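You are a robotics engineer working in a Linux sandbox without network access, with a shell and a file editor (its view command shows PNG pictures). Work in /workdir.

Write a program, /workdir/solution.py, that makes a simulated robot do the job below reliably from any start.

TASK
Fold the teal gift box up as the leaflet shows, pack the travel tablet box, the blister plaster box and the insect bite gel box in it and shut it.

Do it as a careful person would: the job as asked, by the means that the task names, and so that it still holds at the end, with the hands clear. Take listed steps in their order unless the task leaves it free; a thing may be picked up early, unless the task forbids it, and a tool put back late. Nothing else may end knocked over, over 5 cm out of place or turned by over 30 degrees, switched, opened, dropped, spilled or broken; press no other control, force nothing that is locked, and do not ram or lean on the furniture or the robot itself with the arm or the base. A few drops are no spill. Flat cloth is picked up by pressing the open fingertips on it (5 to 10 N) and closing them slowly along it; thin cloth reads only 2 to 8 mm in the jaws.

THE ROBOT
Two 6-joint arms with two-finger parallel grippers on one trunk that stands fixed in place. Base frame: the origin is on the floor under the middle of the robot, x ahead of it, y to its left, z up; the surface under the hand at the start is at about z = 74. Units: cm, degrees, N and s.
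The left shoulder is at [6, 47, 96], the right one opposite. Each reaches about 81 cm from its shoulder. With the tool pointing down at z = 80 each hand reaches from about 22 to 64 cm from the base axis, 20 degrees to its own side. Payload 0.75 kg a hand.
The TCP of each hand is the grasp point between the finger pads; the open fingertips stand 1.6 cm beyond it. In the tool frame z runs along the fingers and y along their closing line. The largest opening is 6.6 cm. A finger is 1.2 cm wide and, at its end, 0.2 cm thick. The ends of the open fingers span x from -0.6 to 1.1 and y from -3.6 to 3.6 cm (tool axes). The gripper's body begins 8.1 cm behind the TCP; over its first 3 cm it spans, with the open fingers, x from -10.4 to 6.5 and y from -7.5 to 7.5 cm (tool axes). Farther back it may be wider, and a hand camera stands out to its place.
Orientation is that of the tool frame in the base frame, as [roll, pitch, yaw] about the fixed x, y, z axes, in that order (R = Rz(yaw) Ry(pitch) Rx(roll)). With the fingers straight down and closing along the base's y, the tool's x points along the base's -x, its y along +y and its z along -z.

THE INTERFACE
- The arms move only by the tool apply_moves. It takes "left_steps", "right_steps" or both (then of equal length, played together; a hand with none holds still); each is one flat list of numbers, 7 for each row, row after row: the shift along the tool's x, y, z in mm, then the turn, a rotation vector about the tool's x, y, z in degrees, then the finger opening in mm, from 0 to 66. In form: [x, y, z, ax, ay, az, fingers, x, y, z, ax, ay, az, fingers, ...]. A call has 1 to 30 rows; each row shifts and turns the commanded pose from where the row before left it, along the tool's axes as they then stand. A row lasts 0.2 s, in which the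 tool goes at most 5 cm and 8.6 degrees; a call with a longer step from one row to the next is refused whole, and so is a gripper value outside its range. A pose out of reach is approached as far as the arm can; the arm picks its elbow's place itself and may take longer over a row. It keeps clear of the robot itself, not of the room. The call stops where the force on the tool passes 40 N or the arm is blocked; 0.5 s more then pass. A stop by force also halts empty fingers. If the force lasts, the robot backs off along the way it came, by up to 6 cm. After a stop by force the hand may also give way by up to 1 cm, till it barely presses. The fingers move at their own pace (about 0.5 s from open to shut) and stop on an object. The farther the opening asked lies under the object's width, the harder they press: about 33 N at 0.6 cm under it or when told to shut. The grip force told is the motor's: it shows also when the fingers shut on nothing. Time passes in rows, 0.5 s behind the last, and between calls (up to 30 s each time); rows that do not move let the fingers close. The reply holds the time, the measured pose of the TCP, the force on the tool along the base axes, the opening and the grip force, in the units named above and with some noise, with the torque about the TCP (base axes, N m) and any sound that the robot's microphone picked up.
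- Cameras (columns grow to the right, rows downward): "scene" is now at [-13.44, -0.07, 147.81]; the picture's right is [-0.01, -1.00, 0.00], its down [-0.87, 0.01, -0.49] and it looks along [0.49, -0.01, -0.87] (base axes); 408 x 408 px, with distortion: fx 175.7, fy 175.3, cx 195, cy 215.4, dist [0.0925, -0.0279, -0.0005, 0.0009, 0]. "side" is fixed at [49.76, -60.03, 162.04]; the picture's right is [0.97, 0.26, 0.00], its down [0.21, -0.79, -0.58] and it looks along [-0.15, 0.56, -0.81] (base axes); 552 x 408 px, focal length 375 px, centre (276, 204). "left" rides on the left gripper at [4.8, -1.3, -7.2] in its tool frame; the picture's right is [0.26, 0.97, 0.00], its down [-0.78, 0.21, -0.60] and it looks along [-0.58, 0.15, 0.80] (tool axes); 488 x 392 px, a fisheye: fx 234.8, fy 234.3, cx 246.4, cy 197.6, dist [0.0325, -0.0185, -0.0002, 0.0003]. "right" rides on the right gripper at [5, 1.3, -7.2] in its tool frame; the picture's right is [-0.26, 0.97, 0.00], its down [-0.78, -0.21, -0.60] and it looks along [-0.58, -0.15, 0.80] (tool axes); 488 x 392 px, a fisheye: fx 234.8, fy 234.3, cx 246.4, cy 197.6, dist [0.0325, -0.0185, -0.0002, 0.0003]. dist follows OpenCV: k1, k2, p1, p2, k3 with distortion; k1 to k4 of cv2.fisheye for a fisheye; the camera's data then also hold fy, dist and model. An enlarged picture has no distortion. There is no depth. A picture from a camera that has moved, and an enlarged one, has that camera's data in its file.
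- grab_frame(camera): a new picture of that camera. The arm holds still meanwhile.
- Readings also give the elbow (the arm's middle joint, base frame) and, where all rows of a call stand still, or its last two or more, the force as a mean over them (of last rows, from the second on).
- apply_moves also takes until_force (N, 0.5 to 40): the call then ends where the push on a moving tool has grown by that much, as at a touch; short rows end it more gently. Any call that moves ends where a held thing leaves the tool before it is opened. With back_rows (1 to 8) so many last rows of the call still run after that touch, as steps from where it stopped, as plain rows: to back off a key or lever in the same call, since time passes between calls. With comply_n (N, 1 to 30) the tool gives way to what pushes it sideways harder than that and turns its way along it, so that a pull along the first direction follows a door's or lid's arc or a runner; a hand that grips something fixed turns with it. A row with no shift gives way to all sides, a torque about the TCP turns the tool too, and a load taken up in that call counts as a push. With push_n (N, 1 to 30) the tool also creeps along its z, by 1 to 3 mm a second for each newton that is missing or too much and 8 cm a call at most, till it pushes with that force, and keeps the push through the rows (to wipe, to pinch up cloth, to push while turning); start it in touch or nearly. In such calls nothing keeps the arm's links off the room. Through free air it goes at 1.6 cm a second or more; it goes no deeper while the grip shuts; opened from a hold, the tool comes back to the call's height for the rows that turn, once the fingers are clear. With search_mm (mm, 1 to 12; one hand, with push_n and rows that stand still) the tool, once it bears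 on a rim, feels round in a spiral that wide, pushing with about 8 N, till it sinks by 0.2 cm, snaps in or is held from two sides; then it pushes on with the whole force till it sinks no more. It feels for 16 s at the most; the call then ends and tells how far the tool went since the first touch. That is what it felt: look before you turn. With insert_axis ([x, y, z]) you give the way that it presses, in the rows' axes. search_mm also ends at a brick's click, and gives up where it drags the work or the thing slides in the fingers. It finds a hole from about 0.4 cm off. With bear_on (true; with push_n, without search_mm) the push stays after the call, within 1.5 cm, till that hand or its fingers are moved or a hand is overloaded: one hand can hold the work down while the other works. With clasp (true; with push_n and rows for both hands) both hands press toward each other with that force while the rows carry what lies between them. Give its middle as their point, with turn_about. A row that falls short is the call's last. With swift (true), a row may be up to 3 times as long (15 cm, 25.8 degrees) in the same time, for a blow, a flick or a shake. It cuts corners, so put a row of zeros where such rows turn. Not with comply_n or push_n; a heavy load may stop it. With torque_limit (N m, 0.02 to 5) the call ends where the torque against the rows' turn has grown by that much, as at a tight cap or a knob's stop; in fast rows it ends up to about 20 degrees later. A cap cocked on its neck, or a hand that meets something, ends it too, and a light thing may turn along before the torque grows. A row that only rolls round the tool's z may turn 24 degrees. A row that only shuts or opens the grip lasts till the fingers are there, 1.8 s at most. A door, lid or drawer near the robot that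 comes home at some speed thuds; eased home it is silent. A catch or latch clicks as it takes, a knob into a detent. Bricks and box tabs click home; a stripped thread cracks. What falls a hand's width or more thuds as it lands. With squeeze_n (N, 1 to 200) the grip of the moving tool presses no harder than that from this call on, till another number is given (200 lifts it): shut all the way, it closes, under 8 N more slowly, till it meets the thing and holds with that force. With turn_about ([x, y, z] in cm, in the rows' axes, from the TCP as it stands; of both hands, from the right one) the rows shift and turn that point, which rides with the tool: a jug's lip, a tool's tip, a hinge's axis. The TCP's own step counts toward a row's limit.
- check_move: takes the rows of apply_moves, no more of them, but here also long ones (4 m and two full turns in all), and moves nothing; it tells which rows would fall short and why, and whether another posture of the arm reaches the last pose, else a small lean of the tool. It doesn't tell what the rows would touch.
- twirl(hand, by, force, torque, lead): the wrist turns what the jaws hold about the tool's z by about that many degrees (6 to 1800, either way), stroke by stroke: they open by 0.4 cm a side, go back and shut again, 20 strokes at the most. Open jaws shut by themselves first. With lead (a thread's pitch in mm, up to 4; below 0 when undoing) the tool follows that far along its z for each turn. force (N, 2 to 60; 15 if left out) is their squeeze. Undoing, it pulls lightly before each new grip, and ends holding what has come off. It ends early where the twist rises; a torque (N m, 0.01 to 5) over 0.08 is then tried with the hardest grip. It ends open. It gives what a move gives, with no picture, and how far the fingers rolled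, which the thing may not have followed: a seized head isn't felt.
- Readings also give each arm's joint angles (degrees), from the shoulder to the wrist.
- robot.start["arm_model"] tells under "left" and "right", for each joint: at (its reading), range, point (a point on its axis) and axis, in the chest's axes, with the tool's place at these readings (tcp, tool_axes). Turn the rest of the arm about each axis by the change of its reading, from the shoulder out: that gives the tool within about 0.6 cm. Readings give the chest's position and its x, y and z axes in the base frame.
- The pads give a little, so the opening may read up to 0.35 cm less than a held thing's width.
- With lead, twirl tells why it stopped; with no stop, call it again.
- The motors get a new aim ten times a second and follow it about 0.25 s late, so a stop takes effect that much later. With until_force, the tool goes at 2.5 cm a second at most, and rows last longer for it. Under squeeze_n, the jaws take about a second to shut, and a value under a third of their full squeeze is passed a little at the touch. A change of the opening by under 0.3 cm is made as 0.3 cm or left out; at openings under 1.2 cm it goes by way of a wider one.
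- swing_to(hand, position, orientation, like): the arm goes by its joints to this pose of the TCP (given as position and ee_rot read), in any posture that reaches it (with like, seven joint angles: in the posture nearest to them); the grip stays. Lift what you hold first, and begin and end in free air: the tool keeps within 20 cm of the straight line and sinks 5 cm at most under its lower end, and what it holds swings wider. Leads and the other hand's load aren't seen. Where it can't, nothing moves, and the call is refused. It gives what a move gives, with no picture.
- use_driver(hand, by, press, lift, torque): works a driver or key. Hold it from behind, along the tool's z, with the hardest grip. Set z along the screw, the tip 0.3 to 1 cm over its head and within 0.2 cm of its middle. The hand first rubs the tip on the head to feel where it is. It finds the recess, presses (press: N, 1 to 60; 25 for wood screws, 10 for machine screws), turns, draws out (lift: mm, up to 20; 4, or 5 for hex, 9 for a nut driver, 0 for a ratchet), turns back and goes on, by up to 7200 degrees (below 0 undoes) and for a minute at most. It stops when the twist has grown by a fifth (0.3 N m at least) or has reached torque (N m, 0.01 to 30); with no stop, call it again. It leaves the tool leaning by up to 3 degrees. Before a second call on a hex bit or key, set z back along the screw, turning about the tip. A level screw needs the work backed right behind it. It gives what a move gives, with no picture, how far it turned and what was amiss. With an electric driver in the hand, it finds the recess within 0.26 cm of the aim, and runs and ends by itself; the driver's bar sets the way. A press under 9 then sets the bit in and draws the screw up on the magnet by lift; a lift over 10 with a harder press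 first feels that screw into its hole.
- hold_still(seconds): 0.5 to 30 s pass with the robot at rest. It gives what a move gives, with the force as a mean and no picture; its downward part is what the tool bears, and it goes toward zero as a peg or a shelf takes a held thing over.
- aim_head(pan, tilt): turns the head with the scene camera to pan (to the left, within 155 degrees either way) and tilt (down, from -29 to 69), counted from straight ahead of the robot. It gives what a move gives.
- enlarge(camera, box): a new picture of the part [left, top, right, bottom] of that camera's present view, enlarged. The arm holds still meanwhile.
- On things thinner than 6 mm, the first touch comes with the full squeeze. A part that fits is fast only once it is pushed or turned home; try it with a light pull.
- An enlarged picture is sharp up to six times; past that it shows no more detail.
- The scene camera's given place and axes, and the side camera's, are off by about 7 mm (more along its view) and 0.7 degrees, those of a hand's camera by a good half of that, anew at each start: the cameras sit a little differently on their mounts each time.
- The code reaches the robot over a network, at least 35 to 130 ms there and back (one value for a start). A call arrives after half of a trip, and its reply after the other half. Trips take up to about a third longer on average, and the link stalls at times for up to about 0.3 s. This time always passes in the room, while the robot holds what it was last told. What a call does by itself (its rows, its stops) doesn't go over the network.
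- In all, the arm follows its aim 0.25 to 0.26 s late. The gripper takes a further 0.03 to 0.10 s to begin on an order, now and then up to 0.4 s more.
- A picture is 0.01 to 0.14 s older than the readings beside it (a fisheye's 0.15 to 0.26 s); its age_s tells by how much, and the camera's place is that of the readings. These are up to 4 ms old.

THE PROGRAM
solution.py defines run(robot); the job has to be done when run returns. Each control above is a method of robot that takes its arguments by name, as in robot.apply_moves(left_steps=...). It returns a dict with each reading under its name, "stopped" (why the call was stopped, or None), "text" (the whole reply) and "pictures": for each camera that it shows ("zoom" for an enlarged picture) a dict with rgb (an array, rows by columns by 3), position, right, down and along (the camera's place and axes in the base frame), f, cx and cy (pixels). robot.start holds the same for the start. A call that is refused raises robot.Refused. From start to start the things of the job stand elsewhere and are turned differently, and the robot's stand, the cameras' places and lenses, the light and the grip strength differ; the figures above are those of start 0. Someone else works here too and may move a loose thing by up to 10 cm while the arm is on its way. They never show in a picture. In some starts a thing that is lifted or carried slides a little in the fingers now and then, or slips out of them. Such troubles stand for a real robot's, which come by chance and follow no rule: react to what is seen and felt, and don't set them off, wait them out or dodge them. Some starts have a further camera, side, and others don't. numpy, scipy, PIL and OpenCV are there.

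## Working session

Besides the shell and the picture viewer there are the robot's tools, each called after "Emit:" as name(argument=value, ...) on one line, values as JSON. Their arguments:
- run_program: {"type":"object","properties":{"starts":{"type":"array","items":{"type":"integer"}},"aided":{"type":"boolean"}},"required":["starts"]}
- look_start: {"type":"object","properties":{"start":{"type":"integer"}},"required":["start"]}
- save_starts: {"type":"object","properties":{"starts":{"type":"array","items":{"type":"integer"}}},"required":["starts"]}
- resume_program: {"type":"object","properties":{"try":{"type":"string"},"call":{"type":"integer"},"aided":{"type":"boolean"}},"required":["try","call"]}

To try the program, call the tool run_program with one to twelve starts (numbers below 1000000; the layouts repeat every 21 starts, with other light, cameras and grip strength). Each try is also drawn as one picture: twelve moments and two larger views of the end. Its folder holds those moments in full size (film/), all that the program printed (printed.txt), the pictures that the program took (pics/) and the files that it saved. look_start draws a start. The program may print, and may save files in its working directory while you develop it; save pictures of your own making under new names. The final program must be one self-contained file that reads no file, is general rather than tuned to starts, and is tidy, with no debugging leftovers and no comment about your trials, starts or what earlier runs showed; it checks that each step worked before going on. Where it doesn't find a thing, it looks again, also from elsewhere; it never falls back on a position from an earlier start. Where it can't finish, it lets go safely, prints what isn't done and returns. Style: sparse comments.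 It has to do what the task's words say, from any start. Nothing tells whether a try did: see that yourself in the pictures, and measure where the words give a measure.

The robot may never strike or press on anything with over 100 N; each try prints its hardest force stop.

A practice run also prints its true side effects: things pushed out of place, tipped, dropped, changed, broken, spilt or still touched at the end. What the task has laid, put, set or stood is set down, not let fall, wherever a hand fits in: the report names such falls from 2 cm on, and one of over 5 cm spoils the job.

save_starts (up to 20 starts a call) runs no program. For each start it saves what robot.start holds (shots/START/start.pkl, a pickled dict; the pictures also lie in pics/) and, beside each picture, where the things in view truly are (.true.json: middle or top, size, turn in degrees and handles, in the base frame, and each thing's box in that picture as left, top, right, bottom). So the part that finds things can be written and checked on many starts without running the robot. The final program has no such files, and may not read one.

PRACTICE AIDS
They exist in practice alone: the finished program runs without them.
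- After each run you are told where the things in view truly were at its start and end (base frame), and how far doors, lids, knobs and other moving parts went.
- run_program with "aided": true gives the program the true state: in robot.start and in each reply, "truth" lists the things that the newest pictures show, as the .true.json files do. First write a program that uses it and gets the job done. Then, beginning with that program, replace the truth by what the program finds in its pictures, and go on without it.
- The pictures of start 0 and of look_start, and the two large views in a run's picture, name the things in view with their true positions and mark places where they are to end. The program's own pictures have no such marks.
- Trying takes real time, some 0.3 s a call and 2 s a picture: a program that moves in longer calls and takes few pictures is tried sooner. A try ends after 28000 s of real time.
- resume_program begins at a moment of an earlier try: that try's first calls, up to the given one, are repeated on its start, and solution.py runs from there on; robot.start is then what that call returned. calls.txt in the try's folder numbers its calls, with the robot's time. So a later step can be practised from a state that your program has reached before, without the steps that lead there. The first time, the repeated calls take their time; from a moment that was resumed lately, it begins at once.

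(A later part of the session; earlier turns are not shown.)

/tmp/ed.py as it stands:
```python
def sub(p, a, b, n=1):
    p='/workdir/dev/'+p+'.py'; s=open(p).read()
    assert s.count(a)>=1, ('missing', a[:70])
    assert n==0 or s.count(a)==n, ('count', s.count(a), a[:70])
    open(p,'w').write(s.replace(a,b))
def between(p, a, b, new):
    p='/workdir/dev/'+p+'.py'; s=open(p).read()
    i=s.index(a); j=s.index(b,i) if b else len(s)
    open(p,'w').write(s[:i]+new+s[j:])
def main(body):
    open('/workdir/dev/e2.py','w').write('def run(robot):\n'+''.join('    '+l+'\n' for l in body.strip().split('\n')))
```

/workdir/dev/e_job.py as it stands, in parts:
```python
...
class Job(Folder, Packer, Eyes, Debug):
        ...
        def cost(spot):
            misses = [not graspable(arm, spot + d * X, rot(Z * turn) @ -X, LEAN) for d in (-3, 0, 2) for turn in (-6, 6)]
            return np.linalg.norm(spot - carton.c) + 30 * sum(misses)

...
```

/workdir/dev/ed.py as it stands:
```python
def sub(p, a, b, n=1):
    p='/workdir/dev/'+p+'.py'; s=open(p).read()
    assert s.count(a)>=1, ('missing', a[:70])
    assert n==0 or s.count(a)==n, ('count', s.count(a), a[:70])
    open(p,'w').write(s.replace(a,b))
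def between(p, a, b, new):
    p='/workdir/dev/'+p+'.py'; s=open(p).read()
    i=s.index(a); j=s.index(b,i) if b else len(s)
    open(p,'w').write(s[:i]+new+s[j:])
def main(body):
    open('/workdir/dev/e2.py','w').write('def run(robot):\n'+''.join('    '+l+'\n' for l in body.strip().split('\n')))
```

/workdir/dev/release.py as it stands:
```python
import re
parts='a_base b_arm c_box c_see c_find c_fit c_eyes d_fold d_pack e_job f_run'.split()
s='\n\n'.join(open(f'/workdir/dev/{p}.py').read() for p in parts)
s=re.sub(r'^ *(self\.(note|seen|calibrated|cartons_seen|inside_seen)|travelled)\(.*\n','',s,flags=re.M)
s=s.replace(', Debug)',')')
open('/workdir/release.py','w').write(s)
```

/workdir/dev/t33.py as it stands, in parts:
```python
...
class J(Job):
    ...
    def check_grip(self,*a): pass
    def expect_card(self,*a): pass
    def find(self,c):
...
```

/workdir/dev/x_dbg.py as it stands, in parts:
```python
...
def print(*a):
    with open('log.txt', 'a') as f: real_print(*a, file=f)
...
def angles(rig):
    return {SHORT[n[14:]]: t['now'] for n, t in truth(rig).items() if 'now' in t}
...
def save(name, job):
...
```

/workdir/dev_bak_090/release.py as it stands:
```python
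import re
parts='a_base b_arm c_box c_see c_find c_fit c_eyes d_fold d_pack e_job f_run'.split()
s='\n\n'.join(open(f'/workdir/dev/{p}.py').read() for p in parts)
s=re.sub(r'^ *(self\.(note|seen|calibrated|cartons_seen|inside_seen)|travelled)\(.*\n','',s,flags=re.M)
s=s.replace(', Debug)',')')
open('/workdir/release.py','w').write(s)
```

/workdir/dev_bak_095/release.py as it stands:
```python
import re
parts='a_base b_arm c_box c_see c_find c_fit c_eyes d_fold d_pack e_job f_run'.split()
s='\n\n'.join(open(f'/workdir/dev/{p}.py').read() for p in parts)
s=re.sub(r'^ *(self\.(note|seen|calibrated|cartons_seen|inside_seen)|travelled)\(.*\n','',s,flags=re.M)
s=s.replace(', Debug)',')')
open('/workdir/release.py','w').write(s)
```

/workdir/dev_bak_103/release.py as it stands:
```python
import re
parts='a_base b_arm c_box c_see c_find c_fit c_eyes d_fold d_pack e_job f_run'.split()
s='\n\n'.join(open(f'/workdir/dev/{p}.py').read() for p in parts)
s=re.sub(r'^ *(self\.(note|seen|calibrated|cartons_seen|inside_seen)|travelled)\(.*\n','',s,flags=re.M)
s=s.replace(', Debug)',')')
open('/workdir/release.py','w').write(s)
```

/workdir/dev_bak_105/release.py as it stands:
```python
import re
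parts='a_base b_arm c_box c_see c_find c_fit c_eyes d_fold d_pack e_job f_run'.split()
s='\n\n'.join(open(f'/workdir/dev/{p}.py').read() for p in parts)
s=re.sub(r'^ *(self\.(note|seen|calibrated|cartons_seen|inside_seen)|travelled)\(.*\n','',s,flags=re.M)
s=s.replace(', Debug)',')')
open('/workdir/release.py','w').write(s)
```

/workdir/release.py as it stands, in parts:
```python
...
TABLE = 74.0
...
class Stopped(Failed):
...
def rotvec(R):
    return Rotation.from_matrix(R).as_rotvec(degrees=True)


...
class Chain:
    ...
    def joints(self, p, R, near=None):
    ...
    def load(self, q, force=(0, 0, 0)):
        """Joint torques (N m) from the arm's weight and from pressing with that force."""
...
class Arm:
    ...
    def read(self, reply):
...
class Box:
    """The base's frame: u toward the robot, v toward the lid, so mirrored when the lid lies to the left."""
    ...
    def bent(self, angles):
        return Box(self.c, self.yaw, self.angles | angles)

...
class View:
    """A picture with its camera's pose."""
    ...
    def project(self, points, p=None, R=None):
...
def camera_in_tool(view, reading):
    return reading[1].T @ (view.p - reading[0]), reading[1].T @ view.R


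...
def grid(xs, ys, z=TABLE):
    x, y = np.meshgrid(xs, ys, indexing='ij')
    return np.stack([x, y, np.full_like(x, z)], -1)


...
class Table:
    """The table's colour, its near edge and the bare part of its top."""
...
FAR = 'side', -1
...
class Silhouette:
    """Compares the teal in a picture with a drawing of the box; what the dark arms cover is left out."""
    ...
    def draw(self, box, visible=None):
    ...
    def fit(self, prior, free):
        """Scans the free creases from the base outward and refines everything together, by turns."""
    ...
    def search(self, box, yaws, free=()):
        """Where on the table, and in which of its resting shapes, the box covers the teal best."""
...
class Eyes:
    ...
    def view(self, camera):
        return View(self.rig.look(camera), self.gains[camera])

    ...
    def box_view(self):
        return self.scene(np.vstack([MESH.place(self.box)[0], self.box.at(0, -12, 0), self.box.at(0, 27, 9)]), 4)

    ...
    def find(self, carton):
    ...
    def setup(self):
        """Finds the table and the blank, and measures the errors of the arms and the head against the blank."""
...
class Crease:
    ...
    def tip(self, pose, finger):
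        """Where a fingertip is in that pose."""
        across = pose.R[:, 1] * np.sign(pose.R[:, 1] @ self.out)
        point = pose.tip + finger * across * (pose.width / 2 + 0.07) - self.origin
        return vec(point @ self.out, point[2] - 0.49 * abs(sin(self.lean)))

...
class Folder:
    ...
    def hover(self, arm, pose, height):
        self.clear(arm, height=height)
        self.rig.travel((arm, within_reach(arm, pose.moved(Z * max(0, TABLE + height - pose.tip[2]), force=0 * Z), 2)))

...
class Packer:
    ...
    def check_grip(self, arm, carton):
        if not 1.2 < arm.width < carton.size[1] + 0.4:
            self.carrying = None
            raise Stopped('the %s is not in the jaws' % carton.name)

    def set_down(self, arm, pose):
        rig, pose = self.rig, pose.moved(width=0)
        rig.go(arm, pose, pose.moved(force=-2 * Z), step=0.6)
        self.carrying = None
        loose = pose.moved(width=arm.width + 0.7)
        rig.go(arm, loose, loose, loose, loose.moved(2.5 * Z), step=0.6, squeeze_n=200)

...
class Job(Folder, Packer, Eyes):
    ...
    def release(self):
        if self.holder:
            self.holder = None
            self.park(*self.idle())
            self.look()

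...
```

View /workdir/runs/107_start6304/film.png

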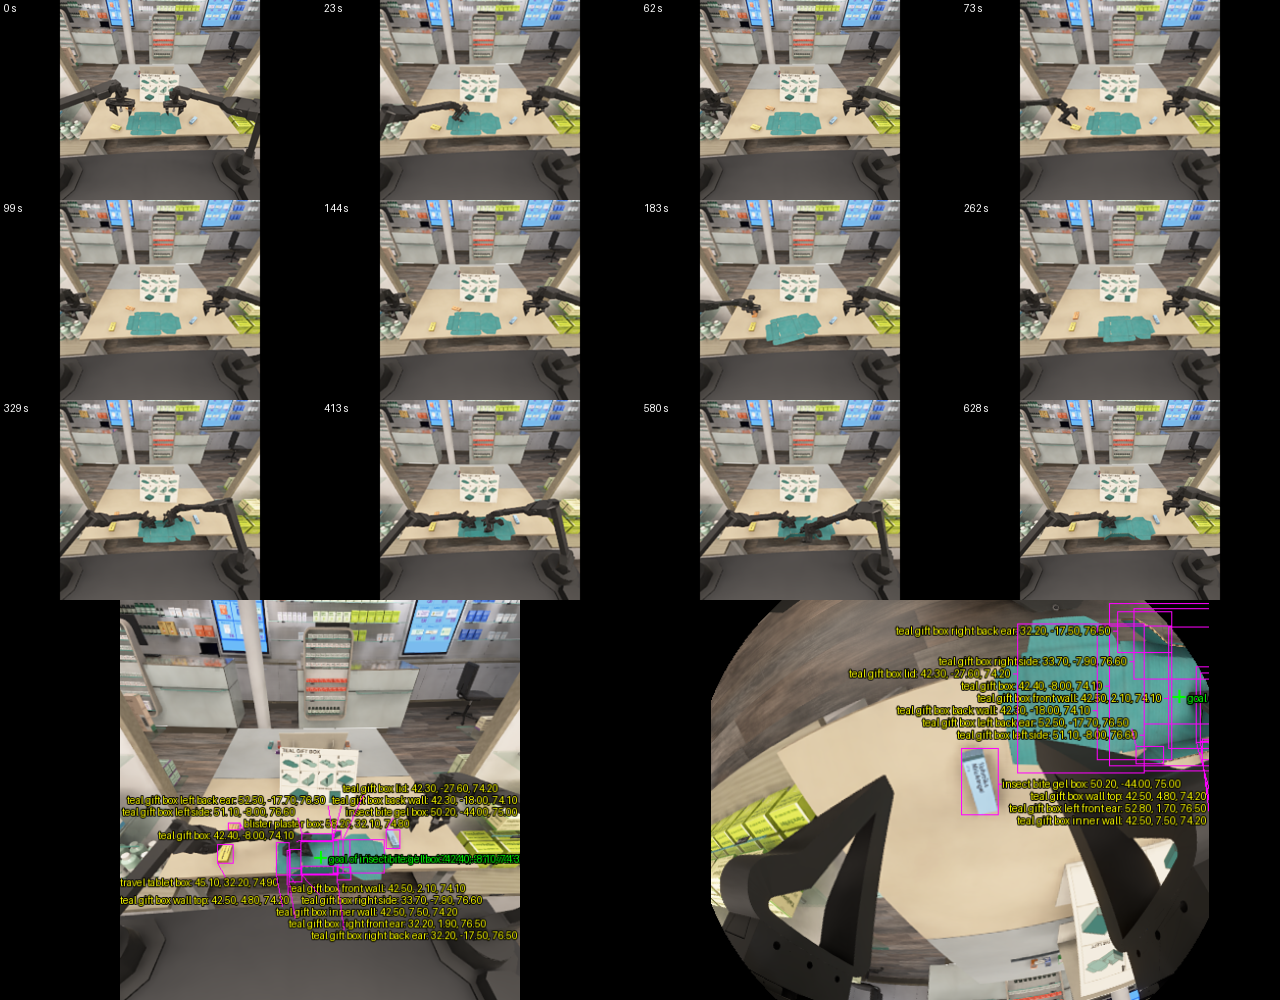

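```bash
cd /workdir && sed -n 1,143p dev/c_see.py; grep -l "4218" dev/*.py; cat runs/107_start6304/pics/007_left.json | head -c 600
```

```text
# ---------------------------------------------------------------- cameras

class View:
    """A picture with its camera's pose."""

    def __init__(self, picture, gain=1.0):
        self.pic, self.gain = picture, gain
        self.rgb = (picture['rgb'] * gain).astype(np.float32)
        u, _, v = np.linalg.svd(np.column_stack([picture['right'], picture['down'], picture['along']]))
        self.p, self.R = np.array(picture['position'], float), u @ v

    def project(self, points, p=None, R=None):
        pic = self.pic
        x, y, z = ((points - (self.p if p is None else p)) @ (self.R if R is None else R)).T
        k = pic.get('dist')
        if pic.get('model') == 'fisheye':
            r = np.hypot(x, y) + 1e-9
            t = np.minimum(np.arctan2(r, z), 1.45)
            s = t * (1 + t * t * (k[0] + t * t * (k[1] + t * t * (k[2] + t * t * k[3])))) / r
            u, v = x * s, y * s
        else:
            u, v = x / np.maximum(z, 0.1), y / np.maximum(z, 0.1)
            if k is not None:
                r2 = np.minimum(u * u + v * v, 3.0)
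                s = 1 + r2 * (k[0] + r2 * (k[1] + r2 * k[4]))
                u, v = (u * s + 2 * k[2] * u * v + k[3] * (r2 + 2 * u * u),
                        v * s + k[2] * (r2 + 2 * v * v) + 2 * k[3] * u * v)
        return np.stack([pic['cx'] - 0.5 + pic['f'] * u, pic['cy'] - 0.5 + pic.get('fy', pic['f']) * v], -1)

    def sample(self, image, points):
        uv = self.project(points.reshape(-1, 3)).astype(np.float32).reshape(points.shape[:-1] + (2,))
        return cv2.remap(image, uv[..., 0], uv[..., 1], cv2.INTER_LINEAR)


RIM = [[(0, -17.65), (4.55, -17.65)], [(4.7, -17.92), (6.5, -17.92)], [(6.65, -17.63), (8.15, -17.63), (8.35, -13.15)],
       [(8.9, -13.15), (12.2, -13.15), (13.22, -11.2), (13.22, -7.3)], [(13.45, -7.3), (13.45, 7.3)],
       [(13.3, 7.3), (13.3, 10.8), (12.25, 12.7), (8.9, 12.7)],
       [(11.0, 15.1), (12.3, 17.4), (12.3, 24.4), (8.4, 25.9)], [(7.8, 26.9), (6.6, 30.7), (0, 30.7)]]


def flat_rim():
    points, normals = [], []
    for line in RIM:
        for a, b in zip(np.array(line, float), np.array(line[1:], float)):
            length, d = np.linalg.norm(b - a), unit(b - a)
            for t in np.linspace(0.3, length - 0.3, int(length / 0.5)):
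                for s in (1, -1):
                    points.append([s * (a[0] + d[0] * t), a[1] + d[1] * t, 0.15])
                    normals.append([s * d[1], -d[0], 0])
    return np.array(points), np.array(normals)


def fit_flat(view, box, reach, spread):
    """The camera pose that lays the blank's rim on its teal edges, and that pose's information matrix."""
    points, normals = flat_rim()
    points, normals, rgb = points @ box.A.T + box.c, normals @ box.A.T, view.rgb
    total = rgb.sum(2) + 1
    teal = cv2.GaussianBlur((rgb[..., 1] - rgb[..., 0]) / 255, (0, 0), 0.7)
    inner = (((rgb[..., 1] - rgb[..., 0]) / total > 0.08) & (total > 100)).astype(np.float32)
    outer = ((rgb[..., 0] >= rgb[..., 1] * 0.93) & (total > 270)).astype(np.float32)
    p, R = view.p.copy(), view.R.copy()
    prior = np.diag(np.repeat(spread, 3) ** -2.0)
    for span in [s for s in (45, 30, 30, 20, 12, 8, 5, 3, 3) if s <= reach]:
        uv = view.project(points, p, R)
        along = unit(view.project(points + 0.05 * np.cross(Z, normals), p, R) - uv + 1e-9)
        n = view.project(points + 0.05 * normals, p, R) - uv
        n = unit(n - along * (n * along).sum(1)[:, None] + 1e-9)
        s = np.arange(-span - 3, span + 3.01, 0.5)
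        line = uv[:, None] + n[:, None] * s[None, :, None]
        T, I, O = (map_coordinates(a, [line[..., 1], line[..., 0]], order=1) for a in (teal, inner, outer))
        drop = T[:, 5:-7] - T[:, 7:-5]
        score = drop * (I[:, :-12] > 0.9) * (O[:, 12:] > 0.9)
        i, k = np.arange(len(uv)), np.clip(score.argmax(1), 1, score.shape[1] - 2)
        a, b, c = drop[i, k - 1], drop[i, k], drop[i, k + 1]
        ok = (score[i, k] > 0.015) & (b >= a) & (b >= c) & (unit(points - p) @ R[:, 2] > 0.2)
        if ok.sum() < 40:
            return None
        seen = (uv + n * (s[6:-6][k] + 0.25 * (a - c) / np.minimum(a - 2 * b + c, -1e-6))[:, None])[ok]
        sigma = max(span / 5, 0.5)
        for _ in range(3):
            def miss(x):
                return ((view.project(points[ok], p + x[:3], rot(x[3:]) @ R) - seen) * n[ok]).sum(1)
            r = miss(np.zeros(6))
            J = np.array([(miss(0.01 * e) - r) / 0.01 for e in np.eye(6)]).T
            w = 1 / (sigma ** 2 + r ** 2)
            info = J.T @ (J * w[:, None])
            x = -np.linalg.solve(info + prior, J.T @ (w * r) + prior @ np.r_[p - view.p, rotvec(R @ view.R.T)])
            p, R = p + x[:3], rot(x[3:]) @ R
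    if np.median(np.abs(r)) > 0.7:
        return None
    return p, R, info


def camera_in_tool(view, reading):
    return reading[1].T @ (view.p - reading[0]), reading[1].T @ view.R


def fingertip_rays(view, reading, width):
    """Camera-frame rays to the outer corner of each fingertip, with that corner's place in the tool frame."""
    p, R = reading
    found = []
    for side in (-1, 1):
        corner = vec(1.03, side * (width / 2 + 0.12), 1.6)
        x, y = np.meshgrid(np.arange(-1.5, 2.8, 0.02), corner[1] + np.arange(-1.5, 1.5, 0.02))
        grey = view.sample(view.rgb.max(2), np.stack([x, y, np.full_like(x, 1.6)], -1) @ R.T + p)
        dark, bright = np.percentile(grey, 8), np.percentile(grey[:, -40:], 5)
        if bright < 1.8 * dark:
            continue
        _, labels, stats, _ = cv2.connectedComponentsWithStats((grey < (dark + bright) / 2).astype(np.uint8))
        finger = labels == 1 + stats[1:, 4].argmax()
        end = finger & (x > x[finger].max() - 0.05)
        seen = vec(x[finger].max(), y[end].mean(), 1.6)
        if np.linalg.norm(seen - corner) < 1.3:
            found.append((unit(view.R.T @ (R @ seen + p - view.p)), corner))
    return found


ARM_SPREAD = vec(1, 1, 1, 3, 2, 3, 0.4, 0.4, 0.4, 0.3, 0.3, 0.15, 0.15, 0.1, 0.4, 0.4, 0.4, 0.4, 0.4, 0.4)


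def calibrate(shots, tips, centre):
    """Fits both arms' errors to camera poses found from the blank; returns the shift and turn that its place needs."""
    floor = np.diag(vec(0.08, 0.08, 0.08, 0.3, 0.3, 0.3) ** 2)
    weights = {arm: [np.linalg.cholesky(np.linalg.inv(4 * np.linalg.inv(info + 1e-3 * np.eye(6)) + floor)).T
                     for *_, info in found] for arm, found in shots.items()}
    spread = np.r_[ARM_SPREAD, ARM_SPREAD, 1.2, 1.2, 0.8]

    def residuals(errors):
        shift, turn, out = vec(*errors[40:42], 0), rot(Z * errors[42]), [errors / spread]
        for arm, x in zip(shots, (errors[:20], errors[20:40])):
            chain, mount = Chain(arm.shoulder, x[:14]), rot(x[17:])
            for weight, (q, (cp, cR), p, R, _) in zip(weights[arm], shots[arm]):
                tp, tR = chain.pose(q)
                out.append(weight @ np.r_[tp + tR @ (cp + x[14:17]) - centre - shift - turn @ (p - centre),
                                          rotvec(tR @ mount @ cR @ (turn @ R).T)])
            out += [(unit(corner - cp - x[14:17]) - mount @ cR @ ray) / 0.004 for ray, corner, (cp, cR) in tips[arm]]
        return np.concatenate(out)

    errors = least_squares(residuals, np.zeros(43), loss='soft_l1', f_scale=2, x_scale=spread, max_nfev=25).x
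    for arm, x in zip(shots, (errors[:20], errors[20:40])):
        arm.true, arm.mount = Chain(arm.shoulder, x[:14]), x[14:]
        arm.aim = arm.pose()
    return vec(*errors[40:42], 0), errors[42]
dev/t20.py
{"position": [45.81, 13.41, 99.4], "right": [-0.2571, 0.9329, -0.2524], "down": [0.7705, 0.3555, 0.529], "along": [0.5832, -0.0584, -0.8102], "f": 234.8, "cx": 246.4, "cy": 197.6, "fy": 234.3, "dist": [0.0325, -0.0185, -0.0002, 0.0003], "model": "fisheye", "age_s": 0.205}
```

Emit:
save_starts(starts=[6304])

```text
shots/6304: start.pkl, pics/000_scene.true.json, pics/000_right.true.json, pics/000_left.true.json, pics/000_side.true.json
```

```bash
cd /workdir && cat > dev/t34.py <<'E'
import sys,pickle,json,glob,os
sys.path.insert(0,'/workdir')
import release; from release import *
from PIL import Image
np.set_printoptions(precision=2,suppress=True,linewidth=200)
def pic(f):
    d=json.load(open(f[:-4]+'.json')); d['rgb']=np.array(Image.open(f).convert('RGB')); return d
class Replay(Rig):
    def next(self,kind):
        while not self.files[0].endswith(kind+'.png'): self.files.pop(0)
        self.name=os.path.basename(self.files[0]); return pic(self.files.pop(0))
    def look(self,c):
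        p=self.next(c)
        if c in self.arms:
            a=self.arms[c]; cp,cR=self.cam[c]; v=View(p); R=v.R@cR.T
            a.reading=(v.p-R@cp,R); a.q=a.nominal.joints(*a.reading)
        return p
    def enlarge(self,c,b): return self.next('zoom')
    def swing(self,*a): pass
    def travel(self,*a): pass
    def move(self,*a,**k): pass
release.Rig=Replay
def job(run,st):
    class Rb: start=st; Refused=KeyError
    j=Job(Rb); j.rig.files=[f for f in sorted(glob.glob(f'/workdir/runs/{run}/pics/*.png')) if '/000_' not in f]
    j.rig.cam={n:camera_in_tool(View(st['pictures'][n]),a.reading) for n,a in j.rig.arms.items()}
    return j
if __name__=='__main__':
    run=sys.argv[1]; j=job(run,pickle.load(open('/workdir/shots/%s/start.pkl'%run.split('start')[1],'rb')))
    f0=Silhouette.fault
    def fault(s,b):
        f=f0(s,b); print(' ',j.rig.name,'fault %.3f'%f,b.c[:2],round(b.yaw,1)); return f
    Silhouette.fault=fault
    c0=calibrate
    def cal(shots,tips,c):
        r=c0(shots,tips,c); print('cal',r,[len(x) for x in shots.values()]); return r
    release.calibrate=cal
    t0=Table.__init__
    def ti(s,v): t0(s,v); print('table',s.colour,s.edge,np.array(s.ends))
    Table.__init__=ti
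    j.setup(); print(j.head_shift,rotvec(j.head_turn),j.box.c,j.box.yaw)
E
python3 dev/t34.py 107_start6304 | uniq; python3 dev/t34.py 104_start6304 | uniq; python3 - <<'E'
from PIL import Image
fs=['043_zoom','044_scene','045_zoom','157_zoom','160_zoom','389_zoom']
W=Image.new('RGB',(1020,680))
for i,f in enumerate(fs):
    im=Image.open(f'/workdir/runs/107_start6304/pics/{f}.png').convert('RGB').resize((340,340)); W.paste(im,(340*(i%3),340*(i//3)))
W.save('/tmp/m6304.png')
E
```

```text
table [205.68 191.01 163.95] 36.5 [-72.5  56.5]
table [210.22 196.47 169.04] 36.5 [-72.5  56.5]
  004_zoom.png fault 0.000 [50.48  3.45] 176.1
  023_zoom.png fault 0.000 [50.49  3.45] 176.1
  042_zoom.png fault 0.000 [50.49  3.45] 176.1
cal (array([-1.59, -1.18,  0.  ]), np.float64(1.2177521541776357)) [6, 6]
table [210.07 196.33 168.82] 35.0 [-74.5  54. ]
  045_zoom.png fault 0.000 [48.74  2.31] 177.4
[-1.09  0.5  -0.4 ] [-1.38  0.15  0.27] [48.74  2.31 74.  ] 177.36645262368887
table [205.68 191.01 163.95] 36.5 [-72.5  56.5]
table [210.19 196.42 168.99] 36.5 [-72.5  56.5]
  004_zoom.png fault 0.000 [50.48  3.44] 176.1
  023_zoom.png fault 0.000 [50.49  3.43] 176.1
  042_zoom.png fault 0.000 [50.5   3.44] 176.1
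cal (array([-1.66, -1.1 ,  0.  ]), np.float64(1.1887670467932807)) [6, 6]
table [210.01 196.3  168.82] 35.0 [-74.5  54. ]
  045_zoom.png fault 0.000 [48.66  2.36] 177.4
[-1.17  0.51 -0.39] [-1.38  0.15  0.31] [48.66  2.36 74.  ] 177.37688640716428
```

View /tmp/m6304.png

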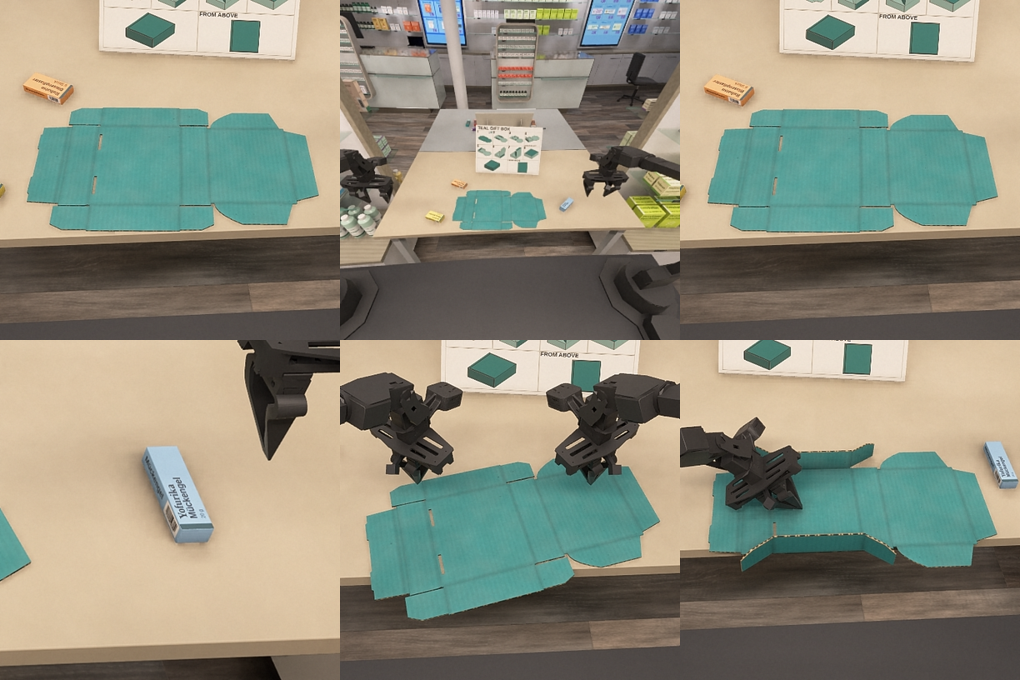

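```bash
cd /workdir && cat > dev/t35.py <<'E'
import sys; sys.path.insert(0,'/workdir/dev')
from t34 import *
run='107_start6304'
j=job(run,pickle.load(open('/workdir/shots/6304/start.pkl','rb'))); j.setup()
def sil(name):
    j.rig.files=[f'/workdir/runs/{run}/pics/{name}_zoom.png']; return Silhouette(j.box_view(),j.table)
free=[('side',1),('ear',1,-1),('ear',1,1)]
b=Box((43,-7.8),180)
for n in ('169','177','180'):
    b=sil(n).fit(b,[]); print(n,b.c[:2],round(b.yaw,1))
b=b.bent({FAR:85,('ear',-1,1):-30,('ear',-1,-1):-30})
b=sil('228').fit(b,[FAR,('ear',-1,1),('ear',-1,-1)]); print(b.c[:2],b.yaw,b.angles[FAR])
b=b.bent({('side',1):15})
for n in '248 274 292 308 324 342 358 373 389'.split():
    s=sil(n); p=b; b=s.fit(b,free); t=s.fit(p.bent(dict(zip(free,(90,-33,-33)))),free)
    print(n,b.c[:2],round(b.yaw,1),np.array([b.angles[h] for h in free]),'%.3f'%s.fault(b),round(s.cost(b,b)),'| from truth',np.array([t.angles[h] for h in free]),round(s.cost(t,t)))
tr=b.bent(dict(zip(free,(90,-33,-33)))); print(s.cost(tr,tr))
def over(b): return np.dstack([s.draw(b),s.teal,1-s.clear])*255
im=np.hstack([x[170:330,:300] for x in (s.view.rgb,over(b),over(tr))]).clip(0,255).astype(np.uint8)
Image.fromarray(im).resize((1350,240)).save('/tmp/o.png')
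E
python3 dev/t35.py
```

```text
169 [42.63  2.54] 193.2
177 [42.57 -7.89] 181.1
180 [42.58 -7.93] 181.1
[41.97 -8.09] 178.78311012191799 88.0920770587735
248 [42.09 -8.05] 179.0 [14.04  1.    3.35] 0.000 3033 | from truth [14.13  1.77  3.51] 3039
274 [42.14 -8.03] 179.3 [14.    1.    1.67] 0.000 3118 | from truth [ 90.55 -33.48 -35.62] 3027
292 [42.13 -8.03] 179.3 [14.    1.    0.42] 0.000 3152 | from truth [ 90.38 -33.92 -35.11] 3070
308 [42.13 -8.03] 179.3 [14.    1.    0.42] 0.000 3154 | from truth [ 90.62 -33.89 -34.22] 3070
324 [42.18 -8.02] 179.4 [12.71  1.    0.03] 0.000 3145 | from truth [ 90.58 -33.75 -35.24] 3058
342 [42.18 -8.02] 179.4 [12.71  1.    0.03] 0.000 3150 | from truth [ 90.16 -33.35 -33.87] 3060
358 [42.18 -8.02] 179.4 [12.71  1.    0.03] 0.000 3130 | from truth [ 90.13 -33.34 -33.81] 3045
373 [42.18 -8.02] 179.4 [12.13  1.   -0.15] 0.000 3135 | from truth [ 90.21 -33.69 -35.31] 3045
389 [42.22 -8.03] 179.5 [12.12  1.    0.  ] 0.000 3146 | from truth [ 90.55 -34.03 -34.76] 3057
3068.865234375
```

View /tmp/o.png

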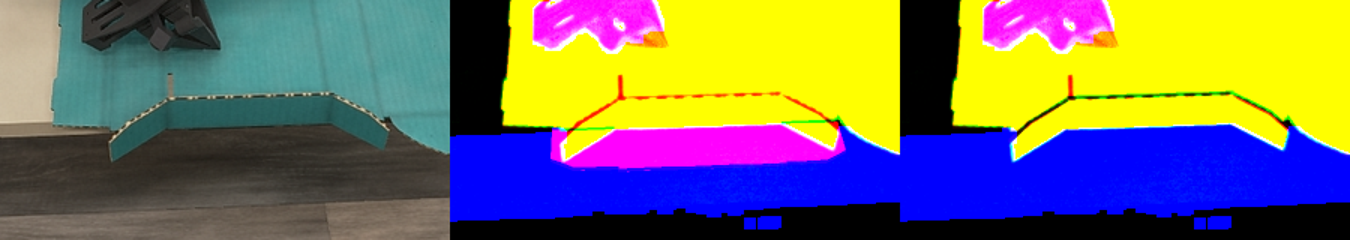

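```bash
cd /workdir && cp release.py /tmp/rel_old.py && cd dev && python3 - <<'E'
from ed import sub
sub('c_fit','''        dark = cv2.dilate(cv2.morphologyEx(dark,''','''        floor = np.vstack([grid(x, way * np.linspace(-42, 42, 15))[0] for x, way in ((table.edge, 1), (15.0, -1))])
        cv2.fillPoly(dark, [np.int32(view.project(floor))], 0)
        dark = cv2.dilate(cv2.morphologyEx(dark,''')
E
cd /workdir && python3 dev/release.py && python3 dev/lint.py && python3 dev/t35.py; ls runs/*/look01.pkl | sed 's/runs.//; s/.look01.pkl//' | awk -F'_start' '{l=$2%21; if (l==4||l==7||l==16||l==20||l==18) printf "%s ", $0}'
```

```text
undefined set()
attr never read set()
self attr undefined set()
longest 127
169 [42.58  2.55] 193.3
177 [42.54 -7.89] 181.2
180 [42.52 -7.9 ] 181.3
[41.91 -8.06] 178.91595477206997 87.44389381461407
248 [42.05 -8.03] 179.0 [15.6  -0.04  2.06] 0.000 3310 | from truth [15.82  0.94  3.43] 3309
274 [42.12 -8.02] 179.3 [ 90.37 -33.28 -33.68] 0.000 3288 | from truth [ 90.17 -33.15 -33.89] 3282
292 [42.12 -8.01] 179.4 [ 90.34 -33.26 -34.49] 0.000 3336 | from truth [ 90.64 -33.52 -34.8 ] 3337
308 [42.12 -8.01] 179.4 [ 90.34 -33.26 -34.49] 0.000 3330 | from truth [ 90.29 -33.05 -34.53] 3329
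324 [42.13 -8.02] 179.4 [ 90.23 -33.11 -34.04] 0.000 3314 | from truth [ 90.29 -33.19 -34.02] 3321
342 [42.13 -8.02] 179.4 [ 90.23 -33.11 -34.04] 0.000 3318 | from truth [ 90.12 -32.99 -33.94] 3322
358 [42.13 -8.02] 179.4 [ 90.23 -33.11 -34.04] 0.000 3304 | from truth [ 90.11 -33.07 -33.96] 3305
373 [42.13 -8.02] 179.4 [ 90.23 -33.11 -34.04] 0.000 3309 | from truth [ 90.55 -33.08 -33.96] 3311
389 [42.16 -8.02] 179.6 [ 90.41 -32.87 -34.58] 0.000 3316 | from truth [ 90.76 -33.01 -33.82] 3320
3319.6787109375
057_start4 059_start4 060_start4 071_start4 072_start7 073_start16 073_start18 073_start20 073_start28 074_start16 074_start25 074_start37 078_start1024 078_start1049 078_start1054 078_start25 079_start1005 079_start1015 079_start1024 081_start1005 081_start1015 081_start16 081_start25 090_start2116 090_start2118 090_start2120 
```

```bash
cd /workdir && cat > dev/t36.py <<'E'
import sys,pickle,glob,importlib.util
spec=importlib.util.spec_from_file_location('rel',sys.argv[1]); rel=importlib.util.module_from_spec(spec); spec.loader.exec_module(rel)
globals().update({k:v for k,v in vars(rel).items() if not k.startswith('__')})
import re
cv2.setNumThreads(1)
out={}
for run in '078_start1049 078_start1054 079_start1024 081_start1005 081_start1015 081_start16 081_start25 090_start2116 090_start2118 090_start2120 081_start23'.split():
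    edge=float(re.search(r'edge ([\d.]+)',open(f'runs/{run}/log.txt').read())[1])
    for f in sorted(glob.glob(f'runs/{run}/look*.pkl'))[4:]:
        d=pickle.load(open(f,'rb')); v=View(d['pic']); v.p,v.R=d['p'],d['R']
        t=Table.__new__(Table); t.colour,t.edge=d['colour'],edge
        s=Silhouette(v,t); b=s.fit(Box(*d['prior']),d['free']); T=d['truth'].get('teal gift box')
        out[f]=dict(c=b.c,yaw=b.yaw,fault=s.fault(b),err={h:b.angles[h]-d['true'][h] for h in d['free'] if h in d['true']},ang={h:b.angles[h] for h in d['free']},tc=T and T['centre'])
pickle.dump(out,open(sys.argv[2],'wb'))
E
export OMP_NUM_THREADS=1 OPENBLAS_NUM_THREADS=1; python3 dev/t36.py /tmp/rel_old.py /tmp/ro.pkl & python3 dev/t36.py release.py /tmp/rn.pkl; wait
python3 - <<'E'
import pickle,numpy as np
o,n=(pickle.load(open(f'/tmp/r{x}.pkl','rb')) for x in 'on')
for nm,r in (('old',o),('new',n)):
    e=np.abs([x for d in r.values() for x in d['err'].values()]); c=np.array([np.linalg.norm(d['c'][:2]-d['tc'][:2]) for d in r.values() if d['tc']])
    print(nm,len(r),'angle mean %.2f >5: %d >10: %d'%(e.mean(),(e>5).sum(),(e>10).sum()),'centre mean %.3f max %.2f'%(c.mean(),c.max()),'fault max %.4f'%max(d['fault'] for d in r.values()))
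for f in o:
    d=[(h,round(o[f]['ang'][h]),round(n[f]['ang'][h]),round(o[f]['ang'][h]-o[f]['err'][h]) if h in o[f]['err'] else None) for h in o[f]['ang'] if abs(o[f]['ang'][h]-n[f]['ang'][h])>7]
    m=np.linalg.norm(o[f]['c']-n[f]['c'])
    if d or m>0.15: print(f[5:],round(m,2),d)
E
```

```text
old 428 angle mean 2.50 >5: 89 >10: 38 centre mean 0.360 max 0.77 fault max 0.0073
new 428 angle mean 2.49 >5: 89 >10: 37 centre mean 0.360 max 0.76 fault max 0.0073
078_start1049/look39.pkl 0.15 []
079_start1024/look09.pkl 0.08 [(('ear', -1, -1), -30, -11, -36)]
081_start1005/look14.pkl 0.03 [(('ear', -1, -1), -22, -32, -37)]
081_start1005/look15.pkl 0.01 [(('ear', -1, -1), -23, -31, -37)]
```

```bash
cd /workdir/dev && python3 - <<'E'
from ed import sub
sub('c_eyes','''    def overviews(self):''','''    def glance(self):
        """Like confirm, but never moves a hand, which may be carrying something."""
        if Silhouette(self.box_view(), self.table).fault(self.box) > 0.04 * (self.attempt + 1):
            raise Stopped('the box has moved')

    def overviews(self):''')
sub('d_pack','''        self.hover(arm, pose, height)
        self.check_grip(arm, carton)
''','''        self.hover(arm, pose, height)
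        self.check_grip(arm, carton)
        self.glance()
''')
sub('e_job','''                    self.hover(*self.carrying, 8)
                    self.set_down(*self.carrying)
''','''                    arm, pose = self.carrying
                    self.hover(arm, pose, max(8, arm.aim.tip[2] - TABLE))
                    self.set_down(arm, pose)
''')
sub('e_job','''        for carton in self.cartons:
            self.find(carton)
''','''        def look(carton):
            self.look()
            self.find(carton)

        for carton in self.cartons:
            self.find(carton)
''')
sub('e_job','''                       8, lambda: self.find(carton))''','''                       8, lambda: look(carton))''')
E
cd /workdir && python3 dev/release.py && python3 dev/lint.py && sed -i 's/    def expect_card(self,\*a): pass/    def expect_card(self,*a): pass\n    def glance(self): pass/' dev/t33.py && OMP_NUM_THREADS=1 python3 dev/t33.py release.py 0 60 && cp release.py solution.py && cp release.py release_108.py && rm -rf dev_bak_108 && cp -r dev dev_bak_108
```

```text
undefined set()
attr never read set()
self attr undefined set()
longest 127
{('ok', 0): 15, 'moves': 315, ('ok', 1): 15, ('ok', 2): 15, ('ok', 3): 15}
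```

Emit:
run_program(starts=[8404,8407,8415,8416,8420,8410,8400,8402,8406,8409,8412,8419])

```text
start 8404: the program ran to its end; ended at 1235 s after 614 calls; force stops 0; side effects: none; picture: runs/109_start8404/film.png
truly, at the start (base frame, cm): teal gift box middle [48.9, 2.4, 74.1], turned 177.0 degrees; travel tablet box middle [44.0, 29.1, 74.9], turned 67.0 degrees; teal gift box inside top [48.9, 2.3, 74.3], turned 177.0 degrees; blister plaster box middle [67.9, 20.1, 74.8], turned 62.0 degrees; insect bite gel box middle [49.2, -40.9, 75.0], turned -48.0 degrees; teal gift box right front ear middle [38.4, 13.2, 74.1], turned to -0.0 degrees (shut 90.0, open 0.0); teal gift box inner wall middle [49.7, 17.9, 74.1], turned to 0.0 degrees (shut 90.0, open 0.0); teal gift box wall top middle [49.5, 15.2, 74.1], turned to -0.0 degrees (shut 90.0, open 0.0); teal gift box front wall middle [49.4, 12.5, 74.1], turned to -0.0 degrees (shut 90.0, open 0.0); teal gift box right lid wing middle [38.0, -17.0, 74.1], turned to 0.0 degrees (shut 90.0, open 0.0); teal gift box right back ear middle [37.5, -7.1, 74.1], turned to 0.0 degrees (shut 90.0, open 0.0); teal gift box right side middle [37.9, 3.0, 74.1], turned to 0.0 degrees (shut 90.0, open 0.0); teal gift box left front ear middle [60.5, 12.2, 74.1], turned to -0.0 degrees (shut 90.0, open 0.0); teal gift box lid middle [48.0, -17.2, 74.1], turned to 0.0 degrees (shut 90.0, open 0.0); teal gift box back wall middle [48.5, -7.6, 74.1], turned to -0.0 degrees (shut 90.0, open 0.0); teal gift box lid flap middle [47.6, -26.3, 74.1], turned to 0.0 degrees (shut 90.0, open 0.0)
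truly, at the end (base frame, cm): teal gift box middle [44.0, 3.6, 74.1], turned 178.0 degrees; travel tablet box middle [39.0, 3.1, 75.2], turned 88.0 degrees; teal gift box inside top [44.0, 3.4, 74.3], turned 178.0 degrees; blister plaster box middle [48.4, 3.1, 75.1], turned -93.0 degrees; insect bite gel box middle [43.7, 3.3, 75.3], turned 87.0 degrees; teal gift box wall top middle [44.2, 10.9, 79.0], turned to 89.9 degrees (shut 90.0, open 0.0); teal gift box right front ear middle [38.5, 11.1, 76.6], turned to 89.6 degrees (shut 90.0, open 0.0); teal gift box front wall middle [44.2, 11.3, 76.6], turned to 89.4 degrees (shut 90.0, open 0.0); teal gift box inner wall middle [44.2, 10.6, 76.6], turned to 89.2 degrees (shut 90.0, open 0.0); teal gift box lid flap middle [44.2, 10.1, 77.0], turned to 87.0 degrees (shut 90.0, open 0.0); teal gift box left front ear middle [50.0, 10.7, 76.6], turned to 89.6 degrees (shut 90.0, open 0.0); teal gift box right side middle [35.3, 3.9, 76.6], turned to 89.2 degrees (shut 90.0, open 0.0); teal gift box right lid wing middle [35.9, 3.5, 77.1], turned to 94.3 degrees (shut 90.0, open 0.0); teal gift box lid middle [43.9, 2.9, 78.9], turned to 92.6 degrees (shut 90.0, open 0.0); teal gift box back wall middle [43.7, -4.2, 76.6], turned to 87.4 degrees (shut 90.0, open 0.0); teal gift box right back ear middle [37.7, -3.5, 76.6], turned to 89.4 degrees (shut 90.0, open 0.0)
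truly, parts that move: teal gift box right front ear turns from 90 (shut) to 0 (open) degrees: -0 at the start, -31.2 to 168.6 on the way, 89.6 at the end; teal gift box inner wall turns from 90 (shut) to 0 (open) degrees: 0 at the start, -0.1 to 108.1 on the way, 89.2 at the end; teal gift box wall top turns from 90 (shut) to 0 (open) degrees: -0 at the start, -0 to 97.2 on the way, 89.9 at the end; teal gift box front wall turns from 90 (shut) to 0 (open) degrees: -0 at the start, -0.1 to 90.6 on the way, 89.4 at the end; teal gift box right lid wing turns from 90 (shut) to 0 (open) degrees: 0 at the start, 0 to 172 on the way, 94.3 at the end; teal gift box right back ear turns from 90 (shut) to 0 (open) degrees: 0 at the start, -31.2 to 162.1 on the way, 89.4 at the end; teal gift box right side turns from 90 (shut) to 0 (open) degrees: 0 at the start, 0 to 147.8 on the way, 89.2 at the end; teal gift box left front ear turns from 90 (shut) to 0 (open) degrees: -0 at the start, -72.3 to 161.7 on the way, 89.6 at the end
Trouble in packing the insect bite gel box: the insect bite gel box is not in the jaws
The gift box is folded, packed and shut.

start 8407: the program ran to its end; ended at 1202 s after 622 calls; force stops 0; side effects: none; picture: runs/109_start8407/film.png
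truly, at the start (base frame, cm): teal gift box middle [47.1, -2.2, 74.1], turned 172.0 degrees; travel tablet box middle [47.0, 28.6, 74.9], turned 33.0 degrees; teal gift box inside top [47.1, -2.4, 74.3], turned 172.0 degrees; blister plaster box middle [63.7, 27.2, 74.8], turned 64.0 degrees; insect bite gel box middle [69.9, -42.5, 75.0], turned 100.0 degrees; teal gift box right front ear middle [37.7, 9.5, 74.1], turned to -0.0 degrees (shut 90.0, open 0.0); teal gift box right back ear middle [34.8, -10.6, 74.1], turned to 0.0 degrees (shut 90.0, open 0.0); teal gift box right lid wing middle [34.4, -20.5, 74.1], turned to 0.0 degrees (shut 90.0, open 0.0); teal gift box right side middle [36.2, -0.6, 74.1], turned to -0.0 degrees (shut 90.0, open 0.0); teal gift box inner wall middle [49.3, 13.2, 74.1], turned to 0.0 degrees (shut 90.0, open 0.0); teal gift box wall top middle [49.0, 10.5, 74.1], turned to -0.0 degrees (shut 90.0, open 0.0); teal gift box front wall middle [48.6, 7.8, 74.1], turned to -0.0 degrees (shut 90.0, open 0.0); teal gift box back wall middle [45.7, -12.2, 74.1], turned to -0.0 degrees (shut 90.0, open 0.0); teal gift box lid middle [44.4, -21.6, 74.1], turned to -0.0 degrees (shut 90.0, open 0.0); teal gift box lid flap middle [43.1, -30.6, 74.1], turned to 0.0 degrees (shut 90.0, open 0.0); teal gift box left front ear middle [59.5, 6.4, 74.1], turned to -0.0 degrees (shut 90.0, open 0.0)
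truly, at the end (base frame, cm): teal gift box middle [44.0, 3.7, 74.1], turned 179.0 degrees; travel tablet box middle [39.3, 3.4, 75.2], turned -92.0 degrees; teal gift box inside top [44.0, 3.5, 74.3], turned 179.0 degrees; blister plaster box middle [48.3, 3.6, 75.1], turned -91.0 degrees; insect bite gel box middle [43.8, 3.3, 75.3], turned -91.0 degrees; face cream pot middle [52.7, 71.7, 110.9], turned -81.0 degrees; teal gift box wall top middle [44.1, 11.0, 78.9], turned to 93.2 degrees (shut 90.0, open 0.0); teal gift box right front ear middle [38.4, 11.1, 76.5], turned to 89.6 degrees (shut 90.0, open 0.0); teal gift box front wall middle [44.1, 11.3, 76.6], turned to 89.5 degrees (shut 90.0, open 0.0); teal gift box inner wall middle [44.1, 10.7, 76.5], turned to 87.4 degrees (shut 90.0, open 0.0); teal gift box lid flap middle [44.1, 10.2, 76.9], turned to 85.3 degrees (shut 90.0, open 0.0); teal gift box left front ear middle [49.9, 10.9, 76.6], turned to 89.6 degrees (shut 90.0, open 0.0); teal gift box right back ear middle [38.0, -3.6, 76.5], turned to 89.4 degrees (shut 90.0, open 0.0); teal gift box right side middle [35.4, 3.8, 76.6], turned to 90.0 degrees (shut 90.0, open 0.0); teal gift box back wall middle [43.9, -4.1, 76.6], turned to 87.4 degrees (shut 90.0, open 0.0); teal gift box right lid wing middle [36.0, 3.3, 77.1], turned to 94.3 degrees (shut 90.0, open 0.0)
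truly, parts that move: teal gift box right front ear turns from 90 (shut) to 0 (open) degrees: -0 at the start, -73.6 to 172 on the way, 89.6 at the end; teal gift box right back ear turns from 90 (shut) to 0 (open) degrees: 0 at the start, -73.6 to 158.1 on the way, 89.4 at the end; teal gift box right lid wing turns from 90 (shut) to 0 (open) degrees: 0 at the start, 0 to 172 on the way, 94.3 at the end; teal gift box right side turns from 90 (shut) to 0 (open) degrees: -0 at the start, -0 to 159.5 on the way, 90 at the end; teal gift box inner wall turns from 90 (shut) to 0 (open) degrees: 0 at the start, 0 to 110.2 on the way, 87.4 at the end; teal gift box wall top turns from 90 (shut) to 0 (open) degrees: -0 at the start, -0.1 to 98.3 on the way, 93.2 at the end; teal gift box front wall turns from 90 (shut) to 0 (open) degrees: -0 at the start, -0.1 to 90.6 on the way, 89.5 at the end; teal gift box back wall turns from 90 (shut) to 0 (open) degrees: -0 at the start, -0 to 90.6 on the way, 87.4 at the end
The gift box is folded, packed and shut.

start 8415: the program ran to its end; ended at 1189 s after 587 calls; force stops 0; side effects: none; picture: runs/109_start8415/film.png
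truly, at the start (base frame, cm): teal gift box middle [47.9, -13.2, 74.1], turned -163.0 degrees; travel tablet box middle [33.3, 10.5, 74.9], turned 92.0 degrees; teal gift box inside top [48.0, -13.4, 74.3], turned -163.0 degrees; blister plaster box middle [44.5, 22.5, 74.8], turned -127.0 degrees; insect bite gel box middle [44.5, -48.8, 75.0], turned -83.0 degrees; teal gift box right lid wing middle [44.3, -35.3, 74.1], turned to 0.0 degrees (shut 90.0, open 0.0); teal gift box right back ear middle [40.4, -26.1, 74.1], turned to 0.0 degrees (shut 90.0, open 0.0); teal gift box inner wall middle [43.3, 1.6, 74.1], turned to 0.0 degrees (shut 90.0, open 0.0); teal gift box lid middle [53.8, -32.0, 74.1], turned to 0.0 degrees (shut 90.0, open 0.0); teal gift box wall top middle [44.1, -1.0, 74.1], turned to -0.0 degrees (shut 90.0, open 0.0); teal gift box lid flap middle [56.5, -40.7, 74.1], turned to 0.0 degrees (shut 90.0, open 0.0); teal gift box right front ear middle [34.3, -6.7, 74.1], turned to -0.0 degrees (shut 90.0, open 0.0); teal gift box back wall middle [50.9, -22.9, 74.1], turned to -0.0 degrees (shut 90.0, open 0.0); teal gift box front wall middle [44.9, -3.6, 74.1], turned to -0.0 degrees (shut 90.0, open 0.0); teal gift box right side middle [37.4, -16.5, 74.1], turned to 0.0 degrees (shut 90.0, open 0.0); teal gift box left lid wing middle [63.4, -29.3, 74.1], turned to 0.0 degrees (shut 90.0, open 0.0)
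truly, at the end (base frame, cm): teal gift box middle [42.0, 2.7, 74.1], turned 177.0 degrees; travel tablet box middle [37.2, 2.2, 75.2], turned 88.0 degrees; teal gift box inside top [42.0, 2.5, 74.3], turned 177.0 degrees; blister plaster box middle [46.8, 1.9, 75.1], turned 85.0 degrees; insect bite gel box middle [42.0, 2.0, 75.3], turned 87.0 degrees; face cream pot middle [42.7, 61.7, 110.9], turned -81.0 degrees; teal gift box wall top middle [42.5, 10.0, 79.0], turned to 90.6 degrees (shut 90.0, open 0.0); teal gift box right front ear middle [36.8, 10.4, 76.5], turned to 89.6 degrees (shut 90.0, open 0.0); teal gift box front wall middle [42.5, 10.4, 76.6], turned to 89.4 degrees (shut 90.0, open 0.0); teal gift box inner wall middle [42.5, 9.6, 76.6], turned to 88.6 degrees (shut 90.0, open 0.0); teal gift box lid flap middle [42.4, 9.2, 77.0], turned to 86.9 degrees (shut 90.0, open 0.0); teal gift box left front ear middle [48.2, 9.7, 76.5], turned to 89.6 degrees (shut 90.0, open 0.0); teal gift box lid middle [42.0, 2.0, 78.9], turned to 92.7 degrees (shut 90.0, open 0.0); teal gift box right side middle [33.5, 3.2, 76.6], turned to 91.5 degrees (shut 90.0, open 0.0); teal gift box right lid wing middle [34.0, 2.8, 77.1], turned to 94.5 degrees (shut 90.0, open 0.0); teal gift box left lid wing middle [50.1, 1.8, 77.1], turned to 94.5 degrees (shut 90.0, open 0.0)
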